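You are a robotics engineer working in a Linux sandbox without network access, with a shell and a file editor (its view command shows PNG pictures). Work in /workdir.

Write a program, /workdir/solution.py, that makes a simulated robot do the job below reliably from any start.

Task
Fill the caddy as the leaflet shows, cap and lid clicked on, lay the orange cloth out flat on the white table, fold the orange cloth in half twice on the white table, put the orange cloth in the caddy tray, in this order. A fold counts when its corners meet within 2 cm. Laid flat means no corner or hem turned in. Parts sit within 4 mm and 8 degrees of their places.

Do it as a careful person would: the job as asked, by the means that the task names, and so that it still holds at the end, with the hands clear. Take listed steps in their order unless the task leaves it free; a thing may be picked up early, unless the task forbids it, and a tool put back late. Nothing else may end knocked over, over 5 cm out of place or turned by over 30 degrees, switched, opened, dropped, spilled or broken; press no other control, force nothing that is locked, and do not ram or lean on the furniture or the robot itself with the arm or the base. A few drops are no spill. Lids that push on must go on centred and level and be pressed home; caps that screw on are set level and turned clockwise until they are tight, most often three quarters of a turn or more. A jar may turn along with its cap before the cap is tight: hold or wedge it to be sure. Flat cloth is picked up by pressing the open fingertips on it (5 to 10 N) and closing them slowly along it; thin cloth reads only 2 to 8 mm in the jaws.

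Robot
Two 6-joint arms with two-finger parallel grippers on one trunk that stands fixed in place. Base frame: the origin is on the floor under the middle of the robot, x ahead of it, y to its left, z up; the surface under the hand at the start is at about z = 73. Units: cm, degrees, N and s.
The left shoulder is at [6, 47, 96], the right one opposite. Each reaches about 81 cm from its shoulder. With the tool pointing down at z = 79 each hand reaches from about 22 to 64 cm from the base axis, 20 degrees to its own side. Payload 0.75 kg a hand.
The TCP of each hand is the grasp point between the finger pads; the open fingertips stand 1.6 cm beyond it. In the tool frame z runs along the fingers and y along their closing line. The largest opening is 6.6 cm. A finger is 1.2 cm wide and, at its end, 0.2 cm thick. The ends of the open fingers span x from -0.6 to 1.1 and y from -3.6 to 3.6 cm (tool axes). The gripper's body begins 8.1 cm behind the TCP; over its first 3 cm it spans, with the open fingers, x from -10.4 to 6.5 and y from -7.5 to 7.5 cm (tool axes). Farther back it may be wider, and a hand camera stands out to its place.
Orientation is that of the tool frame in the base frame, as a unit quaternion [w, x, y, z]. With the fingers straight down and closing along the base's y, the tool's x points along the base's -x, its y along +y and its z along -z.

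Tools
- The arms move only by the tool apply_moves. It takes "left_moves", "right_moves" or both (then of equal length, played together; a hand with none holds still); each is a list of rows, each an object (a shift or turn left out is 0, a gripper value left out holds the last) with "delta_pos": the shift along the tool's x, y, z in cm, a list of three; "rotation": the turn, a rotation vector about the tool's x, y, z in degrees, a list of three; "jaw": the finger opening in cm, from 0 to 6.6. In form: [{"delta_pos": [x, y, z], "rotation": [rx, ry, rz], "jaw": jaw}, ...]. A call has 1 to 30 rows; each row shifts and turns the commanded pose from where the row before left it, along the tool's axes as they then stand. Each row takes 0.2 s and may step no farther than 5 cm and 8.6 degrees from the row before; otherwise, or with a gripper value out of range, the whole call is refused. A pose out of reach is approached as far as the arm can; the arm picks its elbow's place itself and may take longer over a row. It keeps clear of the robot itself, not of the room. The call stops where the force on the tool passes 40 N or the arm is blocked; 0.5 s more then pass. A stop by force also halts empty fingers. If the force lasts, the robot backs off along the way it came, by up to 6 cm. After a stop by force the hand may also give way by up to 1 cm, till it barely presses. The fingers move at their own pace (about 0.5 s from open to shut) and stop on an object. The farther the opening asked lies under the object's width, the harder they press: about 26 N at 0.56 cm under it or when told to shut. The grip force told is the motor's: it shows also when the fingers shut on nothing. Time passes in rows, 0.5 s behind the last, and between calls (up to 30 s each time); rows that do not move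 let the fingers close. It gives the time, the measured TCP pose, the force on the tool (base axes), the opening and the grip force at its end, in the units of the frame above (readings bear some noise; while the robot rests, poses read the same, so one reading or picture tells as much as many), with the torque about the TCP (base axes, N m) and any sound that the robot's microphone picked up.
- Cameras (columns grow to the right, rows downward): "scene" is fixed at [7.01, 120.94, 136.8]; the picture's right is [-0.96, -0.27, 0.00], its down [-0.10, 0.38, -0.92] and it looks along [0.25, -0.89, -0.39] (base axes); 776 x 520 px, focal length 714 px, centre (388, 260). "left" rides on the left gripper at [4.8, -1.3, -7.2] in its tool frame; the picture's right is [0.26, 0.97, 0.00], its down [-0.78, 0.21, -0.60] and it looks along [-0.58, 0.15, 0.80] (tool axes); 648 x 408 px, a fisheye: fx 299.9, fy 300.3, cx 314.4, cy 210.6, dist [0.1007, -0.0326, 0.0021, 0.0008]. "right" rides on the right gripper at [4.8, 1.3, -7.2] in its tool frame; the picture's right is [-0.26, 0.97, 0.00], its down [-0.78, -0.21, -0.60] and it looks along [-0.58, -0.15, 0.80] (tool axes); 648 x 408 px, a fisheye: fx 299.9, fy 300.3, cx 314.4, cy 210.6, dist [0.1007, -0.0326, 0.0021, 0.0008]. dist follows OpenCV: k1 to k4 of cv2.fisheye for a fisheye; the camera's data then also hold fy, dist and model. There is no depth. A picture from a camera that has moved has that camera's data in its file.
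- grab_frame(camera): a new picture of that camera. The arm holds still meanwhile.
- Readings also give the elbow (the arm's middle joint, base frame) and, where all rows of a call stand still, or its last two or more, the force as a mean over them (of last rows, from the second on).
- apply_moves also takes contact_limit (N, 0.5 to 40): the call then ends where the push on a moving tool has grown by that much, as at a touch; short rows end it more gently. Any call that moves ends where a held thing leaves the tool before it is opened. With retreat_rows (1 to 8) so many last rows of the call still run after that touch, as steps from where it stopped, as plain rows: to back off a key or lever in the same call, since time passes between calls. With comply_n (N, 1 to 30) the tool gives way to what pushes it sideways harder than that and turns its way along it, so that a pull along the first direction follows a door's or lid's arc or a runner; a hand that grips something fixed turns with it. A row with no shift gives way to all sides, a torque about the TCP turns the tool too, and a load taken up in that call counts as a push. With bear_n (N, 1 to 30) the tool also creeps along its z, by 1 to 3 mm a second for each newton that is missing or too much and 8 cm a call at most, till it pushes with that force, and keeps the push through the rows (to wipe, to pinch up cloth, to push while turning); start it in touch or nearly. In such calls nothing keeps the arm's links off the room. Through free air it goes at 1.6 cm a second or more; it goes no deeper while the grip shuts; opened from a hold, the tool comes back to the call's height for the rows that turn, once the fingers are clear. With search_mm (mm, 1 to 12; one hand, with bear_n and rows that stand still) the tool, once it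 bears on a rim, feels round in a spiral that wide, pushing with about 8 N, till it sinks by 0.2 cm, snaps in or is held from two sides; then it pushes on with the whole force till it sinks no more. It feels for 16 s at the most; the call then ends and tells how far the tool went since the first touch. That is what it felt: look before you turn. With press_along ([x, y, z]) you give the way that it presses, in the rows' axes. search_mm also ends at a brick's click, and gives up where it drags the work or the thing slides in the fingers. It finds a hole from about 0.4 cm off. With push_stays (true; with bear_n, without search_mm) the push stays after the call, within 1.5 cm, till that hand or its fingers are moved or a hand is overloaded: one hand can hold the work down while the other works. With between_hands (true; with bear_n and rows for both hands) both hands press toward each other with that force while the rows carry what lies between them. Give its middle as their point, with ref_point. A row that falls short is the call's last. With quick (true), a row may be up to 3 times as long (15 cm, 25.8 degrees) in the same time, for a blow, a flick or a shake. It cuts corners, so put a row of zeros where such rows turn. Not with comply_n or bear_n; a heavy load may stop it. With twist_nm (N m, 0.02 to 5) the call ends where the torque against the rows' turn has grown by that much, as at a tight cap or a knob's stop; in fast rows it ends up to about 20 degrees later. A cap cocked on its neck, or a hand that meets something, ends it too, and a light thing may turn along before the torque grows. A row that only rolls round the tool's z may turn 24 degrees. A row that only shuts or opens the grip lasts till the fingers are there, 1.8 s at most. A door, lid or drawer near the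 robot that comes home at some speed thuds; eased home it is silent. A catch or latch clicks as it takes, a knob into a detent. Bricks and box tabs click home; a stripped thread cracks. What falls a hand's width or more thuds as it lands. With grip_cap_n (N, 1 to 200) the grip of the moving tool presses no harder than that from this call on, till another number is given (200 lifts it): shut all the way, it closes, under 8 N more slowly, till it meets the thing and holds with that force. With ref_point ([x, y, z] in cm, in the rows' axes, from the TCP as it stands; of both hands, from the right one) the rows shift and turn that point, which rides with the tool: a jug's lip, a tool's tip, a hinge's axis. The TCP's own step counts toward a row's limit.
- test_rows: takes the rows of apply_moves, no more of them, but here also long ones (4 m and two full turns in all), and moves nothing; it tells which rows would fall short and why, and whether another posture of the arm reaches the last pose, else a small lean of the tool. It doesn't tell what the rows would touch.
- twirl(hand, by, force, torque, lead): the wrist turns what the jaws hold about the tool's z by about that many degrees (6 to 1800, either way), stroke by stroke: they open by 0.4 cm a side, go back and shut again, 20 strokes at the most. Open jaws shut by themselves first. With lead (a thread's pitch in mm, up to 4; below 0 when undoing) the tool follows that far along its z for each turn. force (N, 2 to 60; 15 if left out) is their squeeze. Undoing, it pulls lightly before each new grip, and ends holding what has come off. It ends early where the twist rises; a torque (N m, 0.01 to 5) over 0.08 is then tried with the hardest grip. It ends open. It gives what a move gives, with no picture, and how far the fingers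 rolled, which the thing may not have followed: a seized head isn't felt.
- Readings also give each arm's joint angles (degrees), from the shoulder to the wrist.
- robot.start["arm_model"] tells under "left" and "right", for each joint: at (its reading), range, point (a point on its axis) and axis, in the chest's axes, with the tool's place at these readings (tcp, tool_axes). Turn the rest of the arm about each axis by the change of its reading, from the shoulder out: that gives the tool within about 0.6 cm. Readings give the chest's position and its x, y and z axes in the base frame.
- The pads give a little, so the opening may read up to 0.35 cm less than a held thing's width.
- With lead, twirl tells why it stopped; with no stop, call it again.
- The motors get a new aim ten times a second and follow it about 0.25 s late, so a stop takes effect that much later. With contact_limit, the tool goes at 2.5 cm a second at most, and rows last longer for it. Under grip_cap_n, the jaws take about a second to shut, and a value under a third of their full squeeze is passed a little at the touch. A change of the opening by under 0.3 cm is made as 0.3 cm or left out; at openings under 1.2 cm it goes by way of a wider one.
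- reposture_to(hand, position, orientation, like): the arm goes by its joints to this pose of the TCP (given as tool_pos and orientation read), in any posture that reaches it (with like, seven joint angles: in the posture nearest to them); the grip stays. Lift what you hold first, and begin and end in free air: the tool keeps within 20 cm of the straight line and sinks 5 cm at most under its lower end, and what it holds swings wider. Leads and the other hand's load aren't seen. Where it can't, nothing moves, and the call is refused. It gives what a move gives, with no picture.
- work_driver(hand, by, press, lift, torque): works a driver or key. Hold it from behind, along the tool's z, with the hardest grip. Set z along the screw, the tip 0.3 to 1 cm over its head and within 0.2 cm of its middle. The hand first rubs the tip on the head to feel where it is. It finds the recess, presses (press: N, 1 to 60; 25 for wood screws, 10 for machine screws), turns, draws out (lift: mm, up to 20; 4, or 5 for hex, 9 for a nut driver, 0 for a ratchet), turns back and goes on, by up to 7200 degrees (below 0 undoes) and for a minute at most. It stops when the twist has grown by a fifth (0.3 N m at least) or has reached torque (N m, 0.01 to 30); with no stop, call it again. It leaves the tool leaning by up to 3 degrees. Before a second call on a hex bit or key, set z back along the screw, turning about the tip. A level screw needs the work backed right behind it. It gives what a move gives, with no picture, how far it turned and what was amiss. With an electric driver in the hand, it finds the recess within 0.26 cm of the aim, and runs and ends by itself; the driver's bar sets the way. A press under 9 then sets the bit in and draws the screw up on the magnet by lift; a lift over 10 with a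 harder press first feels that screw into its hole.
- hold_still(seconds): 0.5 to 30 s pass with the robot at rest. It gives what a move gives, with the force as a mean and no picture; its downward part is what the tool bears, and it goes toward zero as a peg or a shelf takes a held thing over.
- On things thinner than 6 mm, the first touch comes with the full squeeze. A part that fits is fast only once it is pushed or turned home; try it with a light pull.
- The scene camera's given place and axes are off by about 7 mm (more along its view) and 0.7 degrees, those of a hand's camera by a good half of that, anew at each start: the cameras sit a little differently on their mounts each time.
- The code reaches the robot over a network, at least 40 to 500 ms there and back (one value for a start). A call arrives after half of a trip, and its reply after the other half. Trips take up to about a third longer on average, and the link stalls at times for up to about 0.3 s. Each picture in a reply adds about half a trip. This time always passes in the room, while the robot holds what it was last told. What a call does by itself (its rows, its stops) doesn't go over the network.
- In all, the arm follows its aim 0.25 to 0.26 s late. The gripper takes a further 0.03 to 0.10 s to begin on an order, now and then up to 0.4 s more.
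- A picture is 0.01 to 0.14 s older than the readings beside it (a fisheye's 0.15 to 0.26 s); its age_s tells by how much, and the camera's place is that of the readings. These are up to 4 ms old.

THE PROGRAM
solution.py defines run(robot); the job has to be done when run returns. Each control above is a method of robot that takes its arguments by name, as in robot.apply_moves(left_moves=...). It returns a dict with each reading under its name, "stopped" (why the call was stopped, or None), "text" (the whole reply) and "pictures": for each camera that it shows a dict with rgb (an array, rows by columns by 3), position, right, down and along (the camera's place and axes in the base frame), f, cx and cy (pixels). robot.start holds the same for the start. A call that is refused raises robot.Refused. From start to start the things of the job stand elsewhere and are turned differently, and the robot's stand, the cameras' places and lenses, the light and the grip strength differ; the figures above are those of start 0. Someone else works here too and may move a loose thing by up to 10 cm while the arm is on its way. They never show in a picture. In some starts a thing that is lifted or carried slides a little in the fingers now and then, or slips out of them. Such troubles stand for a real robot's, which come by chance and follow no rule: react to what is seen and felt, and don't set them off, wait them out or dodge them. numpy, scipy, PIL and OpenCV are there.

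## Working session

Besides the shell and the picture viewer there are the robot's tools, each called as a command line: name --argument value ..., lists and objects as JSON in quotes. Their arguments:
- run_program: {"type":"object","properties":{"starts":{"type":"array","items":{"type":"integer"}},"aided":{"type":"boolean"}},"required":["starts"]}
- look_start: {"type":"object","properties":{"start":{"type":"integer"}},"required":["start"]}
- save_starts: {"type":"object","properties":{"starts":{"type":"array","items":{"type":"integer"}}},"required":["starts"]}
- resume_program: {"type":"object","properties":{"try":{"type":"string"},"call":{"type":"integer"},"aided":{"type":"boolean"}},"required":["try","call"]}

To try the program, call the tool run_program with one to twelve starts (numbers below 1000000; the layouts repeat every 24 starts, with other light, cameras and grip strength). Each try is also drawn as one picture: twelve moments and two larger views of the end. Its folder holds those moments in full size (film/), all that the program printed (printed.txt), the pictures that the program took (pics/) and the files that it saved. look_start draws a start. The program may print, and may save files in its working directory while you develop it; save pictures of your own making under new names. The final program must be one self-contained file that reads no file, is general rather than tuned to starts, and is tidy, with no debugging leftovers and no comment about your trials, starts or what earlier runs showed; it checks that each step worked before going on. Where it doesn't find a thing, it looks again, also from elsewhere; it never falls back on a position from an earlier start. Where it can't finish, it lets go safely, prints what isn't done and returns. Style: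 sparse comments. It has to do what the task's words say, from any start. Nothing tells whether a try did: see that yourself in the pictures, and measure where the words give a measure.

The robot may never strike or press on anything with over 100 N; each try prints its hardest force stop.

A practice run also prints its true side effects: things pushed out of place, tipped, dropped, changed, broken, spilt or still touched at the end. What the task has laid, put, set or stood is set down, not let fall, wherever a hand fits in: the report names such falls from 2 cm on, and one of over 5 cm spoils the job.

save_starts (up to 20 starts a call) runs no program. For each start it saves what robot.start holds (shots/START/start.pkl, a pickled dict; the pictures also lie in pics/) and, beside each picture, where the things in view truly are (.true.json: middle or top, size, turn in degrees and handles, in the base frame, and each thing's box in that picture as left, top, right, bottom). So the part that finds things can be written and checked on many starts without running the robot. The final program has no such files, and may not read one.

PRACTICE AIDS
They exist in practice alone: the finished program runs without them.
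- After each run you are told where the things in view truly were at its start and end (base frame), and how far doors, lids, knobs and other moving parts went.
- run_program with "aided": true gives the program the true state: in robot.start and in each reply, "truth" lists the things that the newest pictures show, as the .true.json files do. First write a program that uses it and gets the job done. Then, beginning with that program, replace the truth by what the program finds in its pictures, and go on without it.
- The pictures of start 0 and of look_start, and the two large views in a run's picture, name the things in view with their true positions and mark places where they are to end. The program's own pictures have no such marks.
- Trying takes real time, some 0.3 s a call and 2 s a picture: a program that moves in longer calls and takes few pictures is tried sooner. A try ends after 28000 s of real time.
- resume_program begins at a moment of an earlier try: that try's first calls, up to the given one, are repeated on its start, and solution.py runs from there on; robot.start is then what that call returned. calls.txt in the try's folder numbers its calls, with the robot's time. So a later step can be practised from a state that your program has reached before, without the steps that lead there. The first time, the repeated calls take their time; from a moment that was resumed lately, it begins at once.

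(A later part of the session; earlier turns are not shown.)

```bash
cd /workdir && cat src/e_cell.py src/i_fill.py
```

```text
# ---------------------------------------------------------------- the work place

BENCH = (16.5, 83.0)  # front edge and top of the robot's own stand


class Cell(Rig):
    """The arms, and the caddy by which their readings are corrected."""

    def __init__(self, robot):
        super().__init__(robot)
        self.caddy, self.parts, self.fixtures = None, make_parts(), []
        self.views = [arm.placed(View(robot.start['pictures'][arm.side])) for arm in self.arms]

    def home(self, arm):
        return pose(arm.shoulder + vec(25, -3 * arm.sign, 4), 0)

    def park(self, *arms):
        ways = {arm: [raised(arm.aim, max(0, 92 - arm.aim[2])), self.home(arm)]
                for arm in arms if norm(arm.aim - self.home(arm)) > 3}
        if ways:
            self.go(ways, step=4.8)

    def look_from(self, arm, q, jaw=6.6):
        """A picture from high up, with the other arm out of the way."""
        self.park(*[other for other in self.arms if other is not arm and abs(other.now[1] - q[1]) < 45])
        arm.fly(raised(arm.aim, max(0, 92 - arm.aim[2])), arm.eased(q), jaw=jaw)
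        return arm.look()

    def facing(self, arm, p, target):
        """A pose at p that has the target in the open part of the picture."""
        yaw = arm.azimuth(p) + np.clip(wrap(heading(target - p) - arm.azimuth(p)), -150, 150)
        lean = math.degrees(math.atan2(norm((target - p)[:2]) + 4.8, p[2] + 7.2 - target[2])) - 20
        return pose(p, yaw, np.clip(lean, -15, 45) * toward(yaw))

    def adjust(self, views):
        """Fits the caddy's place and the offsets of all joints to views that were each placed by the caddy."""
        caddy, rows = self.caddy, views[0].grey.shape[0]
        usual = [np.linalg.inv(arm.levers(arm.shoulder + vec(42, 0, -8), attitude(0))) for arm in self.arms]

        def place(x):
            caddy.origin, caddy.R = at(x, TABLE), turn([0, 0, x[2]])
            errors = x[3:].reshape(-1, 6)
            for arm, to_joints, error in zip(self.arms, usual, errors):
                arm.offsets = to_joints @ error
            for view, error in zip(views, errors[2:]):
                view.arm.reckon(view, error)

        def edges(x):
            place(x)
            kept, signs = zip(*map(caddy.edges_seen, views))

            def image(x):
                place(x)
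                return np.concatenate([view.pixels(caddy.world(caddy.pairs[keep])) + (0, k * rows)
                                       for k, (view, keep) in enumerate(zip(views, kept))])

            return np.concatenate(signs), image

        x = np.r_[caddy.origin[:2], caddy.yaw, np.zeros(12), np.ravel([view.arm.error_in(view) for view in views])]
        prior = np.r_[x[:3], 0 * x[3:]], np.r_[9, 9, 20, ([0.2] * 3 + [2] * 3) * 2, ([0.1] * 3 + [0.15] * 3) * len(views)]
        x, share, _ = fit_edges(np.vstack([view.grey for view in views]), edges, x, prior, (3, 5, 4, 3, 2, 2), 5)
        place(x)
        self.fit_note = share, x
        return share > 0.7 and np.abs(x[15:]).max() < 0.6

    def sight(self, view, used):
        """Adds a view to those that the calibration rests on, if it shows the caddy."""
        caddy = self.caddy or Caddy.guess(view)
        share, count = caddy.locate(view.arm.reckon(view), 1.5 if used and view.arm is self.left else 3, 3.5, 8)
        if share > 0.65 and count > 80:
            self.caddy = caddy
            used.append(view)
            return self.adjust(used)
        return False

    def calibrate(self):
        for y in (-25, -40, -12):
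            self.caddy, used = None, []
            if y != -25 or not self.sight(self.views[1], used):
                self.views.append(self.look_from(self.right, pose(vec(32, y, 108), 0)))
                if not self.sight(self.views[-1], used):
                    continue
            middle, good = self.caddy.world([2, 0, 0]), []
            for arm, p in ((self.right, middle + vec(-17, -11, 31)), (self.right, middle + vec(-8, 0, 21)),
                           (self.right, middle + vec(-17, 19, 29)), (self.left, vec(30, max(middle[1] + 22, -8), 102))):
                self.views.append(self.look_from(arm, self.facing(arm, p, middle)))
                good.append(self.sight(self.views[-1], used))
            if good[-1] and len(used) > 3:
                for view in self.views:
                    view.arm.reckon(view)
                return
        raise Trouble('the cameras could not be set by the caddy')

    def set_caddy(self, caddy):
        self.caddy = caddy
        for part in self.parts:
            if part.placed:
                part.base = caddy.place_of(part, part.seat)

    def find_caddy(self, arm, hold=None):
        """Looks for the caddy from high up, wherever it stands now."""
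        middle = self.caddy.world([2, 0, 0])
        for offset in ((-15, 0, 31), (-15, 12, 33), (-15, -12, 33)):
            view = self.look_from(arm, self.facing(arm, middle + offset, middle), None if hold else 6.6)
            if hold:
                hold.part.hide(view, *hold.world())
            seen = Caddy.guess(view).seen_in(view, 3, 2.5, 8)
            if seen and seen.share > 0.55:
                return self.set_caddy(Caddy(seen.origin, seen.yaw))
        raise Trouble('the caddy was not found')

    def free_table(self, views):
        """Front, back, right and left bound of the bare table beside the caddy. What lies beyond is kept clear of."""
        right = self.caddy.world([(x, Caddy.HALF, 0) for x in (-Caddy.HALF, Caddy.END)])[:, 1].max()
        xs, ys = np.arange(19, 80, 0.25), np.arange(right + 2, 45, 0.5)
        grid = np.dstack([*np.meshgrid(xs, ys, indexing='ij'), np.full((len(xs), len(ys)), TABLE)])
        steps, green, printed = [], False, False
        for view in views:
            px = view.pixels(grid)
            hue, saturation, value = np.moveaxis(sample(view.hsv, px, cv2.INTER_NEAREST), -1, 0)
            seen = ndimage.binary_erosion(view.sees(px), iterations=3, border_value=1)
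            plain = seen & ~ndimage.binary_dilation(saturation > 0.3, iterations=6)
            shade = np.log(sample(view.rgb, px) + 10)
            steps.append(np.where(plain, np.abs(np.roll(shade, 2, 0) - np.roll(shade, -2, 0)).max(-1), np.nan))
            green = green | seen & (np.abs(hue - 75) < 30) & (saturation > 0.3)
            printed = printed | plain & (value < 0.7 * ndimage.maximum_filter(value, (7, 1)))
        step = np.ma.median(np.ma.masked_invalid(np.hstack(steps)[3:80]), 1).filled(0)
        lines = (step == ndimage.maximum_filter1d(step, 9)) & (step >= 0.5 * (step.max() + np.median(step)))
        self.room_note = step
        front = xs[3:80][lines].max() + 1.2
        back = grid[printed & (grid[..., 0] > front + 36), 0].min(initial=80) - 3
        left = grid[ndimage.binary_opening(green, iterations=2) & (grid[..., 0] < back) & (grid[..., 0] > front), 1].min(initial=45)
        self.fixtures += [(back + 1 + z / 2, y, TABLE + z, 1) for y in np.arange(right - 20, 40, 2) for z in range(0, 27, 2)]
        self.fixtures += [(x, left + 2 + z / 2, TABLE + z, 2) for x in np.arange(front + 12, back, 2) for z in range(0, 8, 2)]
        return front, back, right, left

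    def obstacles(self, but=None):
        """What a hand may run into, as balls."""
        caddy, edge = self.caddy, Caddy.HALF - 0.2
        balls = [(BENCH[0] - 2, y, BENCH[1] - 2, 4.5) for y in range(-60, 60, 2)]
        balls += [(*caddy.world([*p, 1.7]), 0.5) for u in np.linspace(-edge, edge, 20) for e in (-edge, edge)
                  for p in ((u, e), (e, u))]
        balls += [(*caddy.world([x + r * math.cos(a), y + r * math.sin(a), top - 0.4]), 0.4)
                  for x, y, _, r, top in Caddy.SOCKETS.values() for a in np.arange(0, 6.2, 0.5)]
        balls += [ball for part in self.parts if part is not but and part.base is not None for ball in part.balls()]
        return np.array(balls + self.fixtures)


# ---------------------------------------------------------------- filling the caddy

class Hold:
    """A part in a hand: its base and its axis in the tool frame."""

    def __init__(self, arm, part):
        q = arm.now
        self.arm, self.part, self.pitch = arm, part, norm(q[4:])
        part.foot = part.hidden = 0.0
        self.base, self.axis = (part.base - q[:3]) @ axes(q) * [1, 0, 1], unit(UP @ axes(q) * [1, 0, 1])

    def world(self):
        q = self.arm.now
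        return q[:3] + axes(q) @ self.base, axes(q) @ self.axis

    def pose(self, base, yaw, up=UP):
        """The hand's pose that stands the part on a point."""
        R = attitude(yaw, self.pitch * toward(yaw))
        R = Rotation.align_vectors([up], [R @ self.axis])[0].as_matrix() @ R
        return self.arm.as_pose(base - R @ self.base, R)

    def measure(self, view, hidden=0.0):
        """Follows the part if it has shifted in the fingers. hidden: how deep it is in its socket."""
        q, bands = self.arm.now, self.part.shown(hidden)
        best = self.part.fit(view, *self.world(), [0.15, 0.1, 0.15, 0.7, 1, 0.1], axes(q), bands)
        trial, least = best, max(best[2] + 0.1, 0.55)
        for _ in range(3 if best[2] < 0.88 else 0):
            trial = self.part.fit(view, *trial[:2], [0.3, 0.1, 0.5, 1, 5, 0.1], axes(q), bands)
            if trial[2] > least:
                best, least = trial, trial[2]
        old = self.base, self.axis
        if best[2] > 0.55:
            self.base, self.axis = (best[0] - q[:3]) @ axes(q), best[1] @ axes(q)
        note('     in hand %.2f' % best[2], self.base - old[0], np.degrees(self.axis - old[1]).round(1))
        return best[2] > 0.55

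    def kept(self):
        return abs(self.arm.gap - 2 * self.part.radius + 0.1) < 0.5


class Filling:
    def __init__(self, cell):
        self.cell, self.left, self.right = cell, cell.left, cell.right

    def on_table(self, base):
        return 20 < base[0] < self.cell.caddy.origin[0] + 19 and abs(base[1]) < 62

    def seek(self, part, views):
        found = part.find(views, self.on_table)
        part.base = part.base if found is None else found
        return found is not None

    def search(self, part):
        """Looks for a part from above, first where it was last seen."""
        spots = [vec(36, y) for y in (-30, -8, 14, -46)]
        if part.base is not None:
            spots.insert(0, part.base[:2])
        views, part.base = [], None
        for spot in spots:
            arm = self.left if spot[1] > -2 else self.right
            views.append(self.cell.look_from(arm, arm.viewing(at(spot, TABLE), 36, arm.azimuth(spot))))
            if self.seek(part, views):
                note(self.cell.robot.n, '  found', part.name, part.base)
                return
        raise Trouble('the %s was not found' % part.name)

    def best_yaw(self, arm, pose_for, gap, balls, around=165, least=0.8):
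        """The yaw at which the hand has most room to come straight down to a pose, or None."""
        best = (0.2, None)
        azimuth = arm.azimuth(pose_for(0))
        for off in np.linspace(-around, around, 23):
            q = pose_for(azimuth + off)
            spare = min(arm.spare(q), arm.spare(raised(q, 4)))
            if spare > least:
                room = min(clearance(raised(q, z), gap, balls) for z in (0, 2.5, 5, 8))
                best = max(best, (min(room, 2) + 0.1 * min(spare, 3) - 0.002 * abs(off), azimuth + off), key=lambda b: b[0])
        return best[1]

    def placing_yaw(self, arm, part, goal, pose_for, least):
        balls = self.cell.obstacles(part)
        balls = balls[np.linalg.norm(balls[:, :2] - goal[:2], axis=1) > 3.1]
        return self.best_yaw(arm, pose_for, 2 * part.radius + 1.4, balls, 66, least)

    def plan_grasp(self, arm, part, goal):
        """A grasp from which the part can also be stood on the goal, or None."""
        balls = self.cell.obstacles(part)
        for pitch in range(8, 39, 3):
            def grasp(yaw, base=part.base):
                return tip_pose(base + part.grip * UP, yaw, pitch * toward(yaw))

            if self.placing_yaw(arm, part, goal, lambda yaw: grasp(yaw, goal), 2.0) is not None:
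                yaw = self.best_yaw(arm, grasp, part.opening, balls)
                if yaw is not None:
                    return grasp(yaw)
        return None

    def travel(self, arm, q, part=None, **options):
        """Goes to a pose above everything on the way. A held part is carried no higher than need be."""
        high = TABLE + 14.5
        if part:
            balls, path = self.cell.obstacles(part), np.linspace(arm.tip, tip_of(q), 20)
            near = np.linalg.norm(balls[:, None, :2] - path[:, :2], axis=2).min(1) - balls[:, 3] < 6
            high = min(high, (balls[near, 2] + balls[near, 3]).max(initial=TABLE + 4) + 2.5) + part.grip
        return arm.fly(raised(arm.aim, max(0, high - arm.tip[2])), raised(q, max(0, high - tip_of(q)[2])), q, **options)

    def let_go(self, arm, part):
        arm.go(raised(arm.aim, 0.2), jaw=2 * part.radius + 1.4, rest=2)
        arm.creep(raised(arm.now, part.height - part.grip + 2.5), 1.5, False)

    def pick(self, arm, part, q):
        """Grips a part. Gives the hold, or None if the grasp has to be planned anew."""
        expected, over = part.base, part.height - part.grip + 2.5
        self.cell.park(*[other for other in self.cell.arms if other is not arm])
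        self.travel(arm, q + np.r_[-2 * toward(q[3]), over + 1.5, 0, 0, 0], jaw=part.opening)
        if not self.seek(part, [arm.look()]):
            note(self.cell.robot.n, '  NOT SEEN', part.name)
            return self.search(part)
        note(self.cell.robot.n, '  pick', arm.side, part.name, q.round(), 'seen', part.base - expected)
        if norm(part.base - expected) > 2.5:
            return None
        q[:3] += part.base - expected
        arm.go(raised(q, over))
        wait = max(0.3, 1.5 - part.grip)
        for _ in range(2):
            arm.settle(raised(q, wait), 0.3, 2)
            view = arm.look()
            base, _, share = max((part.fit(view, part.base + 0.3 * at(toward(q[3]), 0) * k, UP, [0.5, 0.5, 0.25, 0.1, 0.1, 0.1])
                                  for k in (0, -1, 1)), key=lambda fit: fit[2])
            note('     close %.2f' % share, base - part.base, 'miss', base + part.grip * UP - arm.tip)
            if share < 0.4:
                arm.go(raised(q, over))
                return None
            q[:3] += base - part.base
            part.base = base
            if norm((tip_of(q) - arm.tip)[:2]) < 0.6 and share > 0.7:
                break
        arm.settle(q, 0.2, 2 if part.grip > 1.5 else 1)
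        arm.jaw(0, rest=2)
        if part.foot:
            self.cell.fixtures.append((*part.base[:2], TABLE + 0.8, 2.4))
        hold = Hold(arm, part)
        note('     gap', arm.gap, hold.base, hold.axis)
        if not hold.kept():
            self.let_go(arm, part)
            return None
        arm.creep(raised(arm.now, 3.5), 1.0, False)
        return hold

    def sight_caddy(self, hold, slack):
        view = hold.arm.look()
        hold.measure(view)
        hold.part.hide(view, *hold.world())
        placed, clear = [part for part in self.cell.parts if part.placed], view.clear
        for part in placed:
            part.hide(view, part.base, UP, max(0, Caddy.SOCKETS[part.socket][4] - part.seat))
        seen = self.cell.caddy.seen_in(view, slack, 0.7)
        if hold.part.name == 'cap' and not (seen and seen.share > 0.7):
            view.clear, caddy = clear, self.cell.caddy
            base, _, share = placed[-1].fit(view, placed[-1].base, UP, [slack / 2, slack / 2, 0.1, 0.1, 0.1, 0.1])
            note('    by spray', share, base - placed[-1].base)
            if share > 0.6:
                seen = Caddy(caddy.origin, caddy.yaw)
                seen.origin, seen.R, seen.share, seen.count = caddy.origin + base - placed[-1].base, caddy.R, share, 0
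        if seen:
            self.cell.set_caddy(seen)
            note(self.cell.robot.n, '    caddy %.2f' % seen.share, seen.count, seen.origin, turn_of(seen.R), 'off', self.off(hold),
                 np.degrees(hold.world()[1] @ seen.R)[:2].round(1))
        return seen is not None and seen.share > 0.55

    def off(self, hold):
        """How far a held part is from its seat, in the caddy's axes."""
        return (hold.world()[0] - self.cell.caddy.place_of(hold.part, hold.part.seat)) @ self.cell.caddy.R

    def bring(self, hold):
        """Carries a part to above its place. Gives the yaw of the hand, or None if the part is lost."""
        arm, part, cell = hold.arm, hold.part, self.cell
        for _ in range(3):
            seat = cell.caddy.place_of(part, part.seat)
            yaw = self.placing_yaw(arm, part, seat, lambda yaw: hold.pose(seat, yaw), 0.5)
            if yaw is None:
                raise Trouble('the place of the %s is out of reach' % part.name)
            note('  bring', part.name, 'yaw', yaw, 'pitch', hold.pitch)
            self.travel(arm, hold.pose(cell.caddy.place_of(part, part.entry + 3.5), yaw), part)
            if not hold.kept():
                return None
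            if self.sight_caddy(hold, 1.5):
                return yaw
            note('  CADDY NOT SEEN')
            cell.find_caddy(arm, hold)
        raise Trouble('the caddy could not be made out')

    def insert(self, hold):
        """Lowers a part into its place and presses it home. Tells whether it got there."""
        arm, part, cell = hold.arm, hold.part, self.cell
        depth, clicks = part.entry - part.seat, part.name != part.socket
        sunk = max(depth - 1.3, 0.1)

        def above(height):
            return hold.pose(cell.caddy.place_of(part, part.seat + height), yaw, cell.caddy.R[:, 2])

        def inside():
            return self.off(hold)[2] < sunk + 0.45 and norm(self.off(hold)[:2]) < 0.9 and hold.kept()

        def state(label):
            note(cell.robot.n, '    ', label, self.off(hold), np.degrees(hold.world()[1])[:2].round(1), arm.gap, arm.force.round(),
                 [l[-20:] for l in cell.heard.split('\n') if l.startswith('heard') or 'first touch' in l])

        yaw = None
        for attempt in range(6):
            yaw = self.bring(hold) if yaw is None else yaw
            if yaw is None:
                return False
            arm.settle(above(depth + 1.0), 0.3, 2)
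            if not hold.kept():
                return False
            if not self.sight_caddy(hold, 0.4):
                yaw = None
                continue
            if norm(self.off(hold)[:2]) > 0.5:
                arm.settle(above(depth + 1.0), 0.2, 2)
                self.sight_caddy(hold, 0.4)
            arm.settle(above(depth + 0.4), 0.1)
            state('poised')
            cell.clicked = False
            arm.creep(above(sunk), 0.3, False)
            state('lowered')
            if not inside() and not cell.clicked:
                if not arm.press(9, rest=4, search_mm=3 + attempt // 2):
                    arm.unload()
                state('searched')
            if inside() and not clicks and self.off(hold)[2] > 0.6:
                arm.creep(raised(arm.now, 0.1 - self.off(hold)[2]), 0.5, False)
                state('seated')
            elif inside() and clicks and not cell.clicked:
                arm.creep(raised(arm.now, -0.9 - self.off(hold)[2]), 0.3, False)
                state('pushed')
                arm.unload()
            if inside() and not cell.clicked:
                hold.measure(arm.look(), 0 if clicks else depth - self.off(hold)[2])
                state('checked')
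            if cell.clicked or self.off(hold)[2] < 1.2 and inside():
                self.let_go(arm, part)
                return (not clicks or cell.clicked or self.press_home(part, above(0))) and self.seated(part)
            arm.creep(raised(arm.now, depth + 1.3 - self.off(hold)[2]), 0.8, False)
        raise Trouble('the %s would not go into its place' % part.name)

    def seated(self, part):
        """Whether the hand's camera shows a part upright in its place."""
        seat = self.cell.caddy.place_of(part, part.seat)
        hidden = part.entry - part.seat if part.name == part.socket else 0
        base, axis, share = part.fit(self.right.look(), seat, UP, [0.4, 0.4, 0.3, 1.5, 1.5, 0.1], bands=part.shown(hidden))
        note(self.cell.robot.n, '    SEATED %.2f' % share, base - seat, np.degrees(axis[:2]))
        return share > 0.5 and norm(base - seat) < 1.2

    def press_home(self, part, q):
        """Presses on top of a lid or cap with both fingertips. Tells whether it clicked."""
        arm = self.right
        top = tip_pose(self.cell.caddy.place_of(part, part.seat + part.height), q[3], q[4:])
        arm.go(raised(top, 2.5), jaw=1.2 * part.radius, rest=1)
        arm.settle(raised(top, 1.1), 0.2)
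        arm.creep(raised(top, -0.5), 0.4, False)
        if not self.cell.clicked:
            arm.press(28, rest=5)
        note(self.cell.robot.n, '    pressed home', self.cell.clicked, arm.tip - tip_of(top))
        arm.unload()
        arm.creep(raised(arm.now, 3), 1.5, False)
        return self.cell.clicked

    def relay(self, part):
        """The left hand brings a part within the right hand's reach."""
        balls, arm = self.cell.obstacles(part), self.left
        spots = [vec(x, y, TABLE) for x in range(30, 42, 2) for y in range(-10, 2, 2)]
        spot = max(spots, key=lambda p: min(7, (np.linalg.norm(balls[:, :2] - p[:2], axis=1) - balls[:, 3]).min())
                   - 0.05 * norm(p - vec(32, -5, TABLE)))
        q = self.plan_grasp(arm, part, spot)
        note('  relay', part.name, spot, q)
        if q is None:
            raise Trouble('the %s is out of reach' % part.name)
        hold = self.pick(arm, part, q)
        if not hold:
            return
        yaw = self.best_yaw(arm, lambda yaw: hold.pose(spot, yaw), part.opening, balls)
        self.travel(arm, hold.pose(spot + 3 * UP, yaw), part)
        if hold.kept():
            hold.measure(arm.look())
            arm.settle(hold.pose(spot + 0.7 * UP, yaw), 1, 1)
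            arm.creep(hold.pose(spot - 0.4 * UP, yaw), 0.4, False)
            note('  relayed', hold.world())
            self.let_go(arm, part)
        part.base = at(hold.world()[0], TABLE)

    def put(self, part):
        for _ in range(7):
            q = self.plan_grasp(self.right, part, self.cell.caddy.place_of(part, part.seat))
            if q is None:
                self.relay(part)
                continue
            hold = self.pick(self.right, part, q)
            if hold and self.insert(hold):
                part.base, part.placed = self.cell.caddy.place_of(part, part.seat), True
                return
            if hold:
                note(self.cell.robot.n, '  LOST', part.name, self.right.tip)
                part.base = at(self.right.tip, TABLE)
                self.search(part)
        raise Trouble('the %s could not be taken' % part.name)

    def fill(self):
        for part in self.cell.parts:
            self.seek(part, self.cell.views)
        for part in self.cell.parts:
            if part.base is None:
                self.search(part)
        for part in self.cell.parts:
            self.put(part)
```

```bash
cd /workdir && cat exp/common.py exp/clothlog.py exp/g1.py mk.sh; ls runs | tail -20; cat tmp/tr.py
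```

```text
import pickle, time, os


class Logged:
    def __init__(self, robot):
        self._r = robot; self.start = robot.start; self.Refused = robot.Refused
        self._f = open('log.pkl', 'wb'); self.n = 0; self.t0 = time.time(); self.last = robot.start; self.truth = {}
        self._dump('start', {}, robot.start)
    def _dump(self, name, kw, r):
        r = dict(r)
        for t in r.get('truth') or []: self.truth[t['name']] = t
        if r.get('pictures'):
            r['pictures'] = {c: dict(p, rgb=None) for c, p in r['pictures'].items()}
        pickle.dump((self.n, name, kw, r, time.time() - self.t0), self._f); self._f.flush()
    def __getattr__(self, name):
        fn = getattr(self._r, name)
        def call(**kw):
            r = fn(**kw); self.n += 1; self.last = r
            self._dump(name, kw, r)
            if r.get('stopped') or 'out of reach' in r['text']: note(self.n, 'STOP', (r.get('stopped') or '')[:90] or [l for l in r['text'].split(chr(10)) if 'out of reach' in l][0][:120])
            return r
        return call

np.set_printoptions(precision=2, suppress=True, linewidth=170)
START = int(os.getcwd().split('start')[-1]) if 'start' in os.getcwd() else -1
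_notes = open('notes.txt', 'w')
def note(*a):
    print(*[round(float(x), 2) if isinstance(x, (float, np.floating)) else x for x in a], file=_notes, flush=True)


def cloth(robot):
    t = robot.truth['orange cloth']
    return np.array(t['own_corners']), t


def spread_of(robot):
    C = cloth(robot)[0]; return np.array(sorted(norm(C[i] - C[j]) for i in range(4) for j in range(i))).round(1)


def dump_state(c, **more):
    st = dict(arms={a.side: {k: v for k, v in vars(a).items() if k not in ('rig', 'mount')} for a in c.arms},
              mounts={a.side: vars(a.mount) for a in c.arms}, caddy=vars(c.caddy), truth=c.robot.truth, n=c.robot.n,
              parts=[(p.base, p.placed, p.foot, p.hidden) for p in c.parts],
              cell={k: v for k, v in vars(c).items() if k not in ('robot', 'left', 'right', 'arms', 'caddy', 'parts', 'views')}, **more)
    pickle.dump(st, open('state%03d.pkl' % c.robot.n, 'wb'))


def restore(robot, path):
    st = pickle.load(open(path, 'rb'))
    c = object.__new__(Cell); c.robot = robot; vars(c).update(st['cell']); c.views = []
    for side in ('left', 'right'):
        a = object.__new__(Arm); vars(a).update(st['arms'][side]); a.rig = c
        a.mount = object.__new__(Mount); vars(a.mount).update(st['mounts'][side])
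        setattr(c, side, a)
    c.arms = (c.left, c.right); c.caddy = Caddy(); vars(c.caddy).update(st['caddy']); c.parts = make_parts()
    for p, s in zip(c.parts, st['parts']): p.base, p.placed, p.foot, p.hidden = s
    for k, t in st['truth'].items(): robot.truth.setdefault(k, t)
    robot.n = st['n']
    return c, st


def clear_parts(c):
    o = c.caddy.origin; last = None
    for n in ['screen spray', 'putty tin', 'spray cap', 'putty lid']:
        t = c.robot.truth.get(n)
        if t is None or t['centre'][1] < o[1] + 9.5: continue
        p = vec(*t['centre']); z = 77 if n == 'screen spray' else 73.2
        arm = c.right if p[1] < 0 else c.left
        if last not in (None, arm): c.park(last)
        last = arm
        q = arm.tip_at(at(p, z)); arm.go(raised(q, 14), raised(q, 3), q, jaw=6.6, step=4.8); arm.jaw(0, rest=1)
        g = arm.tip_at(vec(o[0] - 24.5, p[1], z + 14), None)
        arm.go(raised(q, 12), g, step=4.8); arm.jaw(6.6)

def plan_pic(v, x=(20, 66), y=(-32, 36), cell=0.16):
    g = np.stack(np.meshgrid(np.arange(x[1], x[0], -cell), np.arange(y[1], y[0], -cell), indexing='ij'), -1)
    px = v.pixels(np.dstack([g, np.full(g.shape[:2], 73.2)]))
    im = sample(v.rgb / v.white * 215, px); ok = v.sees(px)
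    return np.clip(im, 0, 255)[:, :, ::-1], ok, lambda p: tuple(int(round(a)) for a in ((y[1] - p[1]) / cell, (x[1] - p[0]) / cell))


class Enough(Exception): pass


class Watched(Folding):
    k = 0; im = None; LIMIT = 99; PICS = False
    def save(self):
        if self.im is not None: cv2.imwrite('s%02d.png' % self.k, self.im)
    def dump(self):
        dump_state(self.cell, work={k: v for k, v in vars(self).items() if k not in ('cell', 'left', 'right', 'views', 'im', 'f')})
    def survey(self):
        S = super().survey(); robot = self.cell.robot
        y = round(S.middle[1])
        a, oa, f = plan_pic(self.views[-1][0], y=(y - 23, y + 23))
        self.im = np.ascontiguousarray(a.astype(np.uint8)); self.f = f; self.k += 1
        txt = ''; q, stray = S.quad()
        if self.k == 1: note('ROOM', self.front, self.right_end, self.left_end)
        shape = '' if q is None else 'sides %s diag %s stray %.1f' % (np.linalg.norm(q - np.roll(q, 1, 0), axis=1).round(1), np.linalg.norm(q - np.roll(q, 2, 0), axis=1)[:2].round(1), stray)
        if 'orange cloth' in robot.truth:
            C, t = cloth(robot); txt = '%.2f' % t['lies_open']
            for i, p in enumerate(C): cv2.circle(self.im, f(p), 3, [(255, 0, 0), (255, 255, 0), (255, 0, 255), (255, 255, 255)][i], -1 if p[2] < 73.22 else 1)
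            note(robot.n, 'SURVEY', self.k, 'area', S.area / 729, 'open', txt, C.round(1).ravel(), spread_of(robot), shape if S.area > 0.8 * 729 else '')
        else: note(robot.n, 'SURVEY', self.k, 'area', S.area / 729, shape)
        for c in S.corners: cv2.circle(self.im, f(c.p), 1, (0, 200, 0), -1)
        cv2.putText(self.im, '%d/%d a%.2f %s' % (START, self.k, S.area / 729, txt), (4, 14), 0, .5, (0, 0, 255), 1)
        self.save(); self.dump(); pickle.dump(S, open('sheet%02d.pkl' % self.k, 'wb')) if False else None
        if self.k > self.LIMIT and S.area > 0.3 * 729: raise Enough()
        return S
    def note_grasp(self, g, attempt):
        arm = g.arm; line = toward(g.q[3] + 90) * g.opening / 2; t = arm.tip[:2]
        note(self.cell.robot.n, ' ', type(g).__name__, arm.side[0], attempt, 'corner', g.corner.round(1), 'off', (arm.tip - tip_of(g.q)).round(1), 'yaw', round(g.q[3]), 'skew', g.skew, 'pitch', g.pitch,
             'op', g.opening, *(('depth', g.depth, 'inset', g.inset, 'level', g.level) if isinstance(g, Hem) else ()), 'GAP', arm.gap)
        col = ((0, 0, 0) if isinstance(g, Pinch) else (200, 0, 0)) if arm.gap > 0.07 else (0, 0, 255)
        cv2.line(self.im, self.f(t + line), self.f(t - line), col, 2); cv2.putText(self.im, '%.2f' % arm.gap, self.f(t + (1.5, 2)), 0, .35, col, 1); self.save()
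    def note_step(self, label, *a):
        c = self.cell; shown = label.split()[0] in self.PICS if self.PICS else False
        if shown: min(c.arms, key=lambda x: (x.gap > 2, x.sign)).look()
        fresh = (shown or label.startswith('land')) and 'orange cloth' in c.robot.truth
        note(c.robot.n, '  ', label, *a, *['%s %s %.2f' % (x.side[0].upper(), x.tip.round(1), x.gap) for x in c.arms if x.gap < 2], '|', ' '.join(str(p) for p in cloth(c.robot)[0]) if fresh else '')
    def shake_out(self, sheet):
        note('  SHAKE'); return super().shake_out(sheet)


def run(robot):
    robot = Logged(robot)
    import traceback
    try:
        c = Cell(robot)
        c.calibrate()
        sh, x = c.fit_note
        note('caddy', c.caddy.origin[:2], c.caddy.yaw, sh, x[3:15].round(1), np.abs(x[15:]).max())
        try:
            Filling(c).fill(); note(robot.n, 'FILLED', robot.last['time'])
        except Exception:
            note(traceback.format_exc()); c.right.jaw(6.6); c.park(*c.arms); clear_parts(c)
        w = Watched(c); w.LIMIT = 9; w.PICS = ('hang', 'top', 'down')
        w.finish()
        c.right.go(c.right.viewing(c.caddy.origin, 30, 0), jaw=6.6, rest=1); c.right.look()
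        note('END', c.caddy.local(cloth(robot)[0]).ravel(), spread_of(robot), robot.last['time'])
    except Exception:
        note(traceback.format_exc())
#!/bin/bash
# usage: mk.sh file...  -> solution.py
cd /workdir; cat "$@" > solution.py; python3 -m py_compile solution.py && rm -rf __pycache__ && wc -l solution.py
030_start3
030_start36
030_start4
030_start6
030_start8
030_start9
031_start3
032_start7
033_start0
033_start16
033_start17
033_start2
033_start21
033_start3
033_start36
033_start4
033_start5
033_start7
033_start8
033_start9
import sys,pickle,numpy as np
# usage: tr.py run lo hi [side]
f=open('runs/'+sys.argv[1]+'/log.pkl','rb'); lo,hi=map(int,sys.argv[2:4]); side=sys.argv[4] if len(sys.argv)>4 else 'right'
while True:
    try: n,name,kw,r,t=pickle.load(f)
    except EOFError: break
    if lo<=n<=hi:
        T={t['name']:t for t in r.get('truth') or []}
        g=lambda k:np.round(T[k].get('centre') or T[k].get('top'),1).tolist() if k in T else ''
        print(n,name[:5],{k[:6]:(len(v) if 'moves' in k else v) for k,v in kw.items() if k!='press_along'},r.get(side+'_tool_pos'),r.get(side+'_finger_gap'),r.get(side+'_force'),[l[:260] for l in r['text'].split('\n') if l.startswith(('heard','stopped')) or 'reach' in l],*[g(k) for k in sys.argv[5:]])
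```

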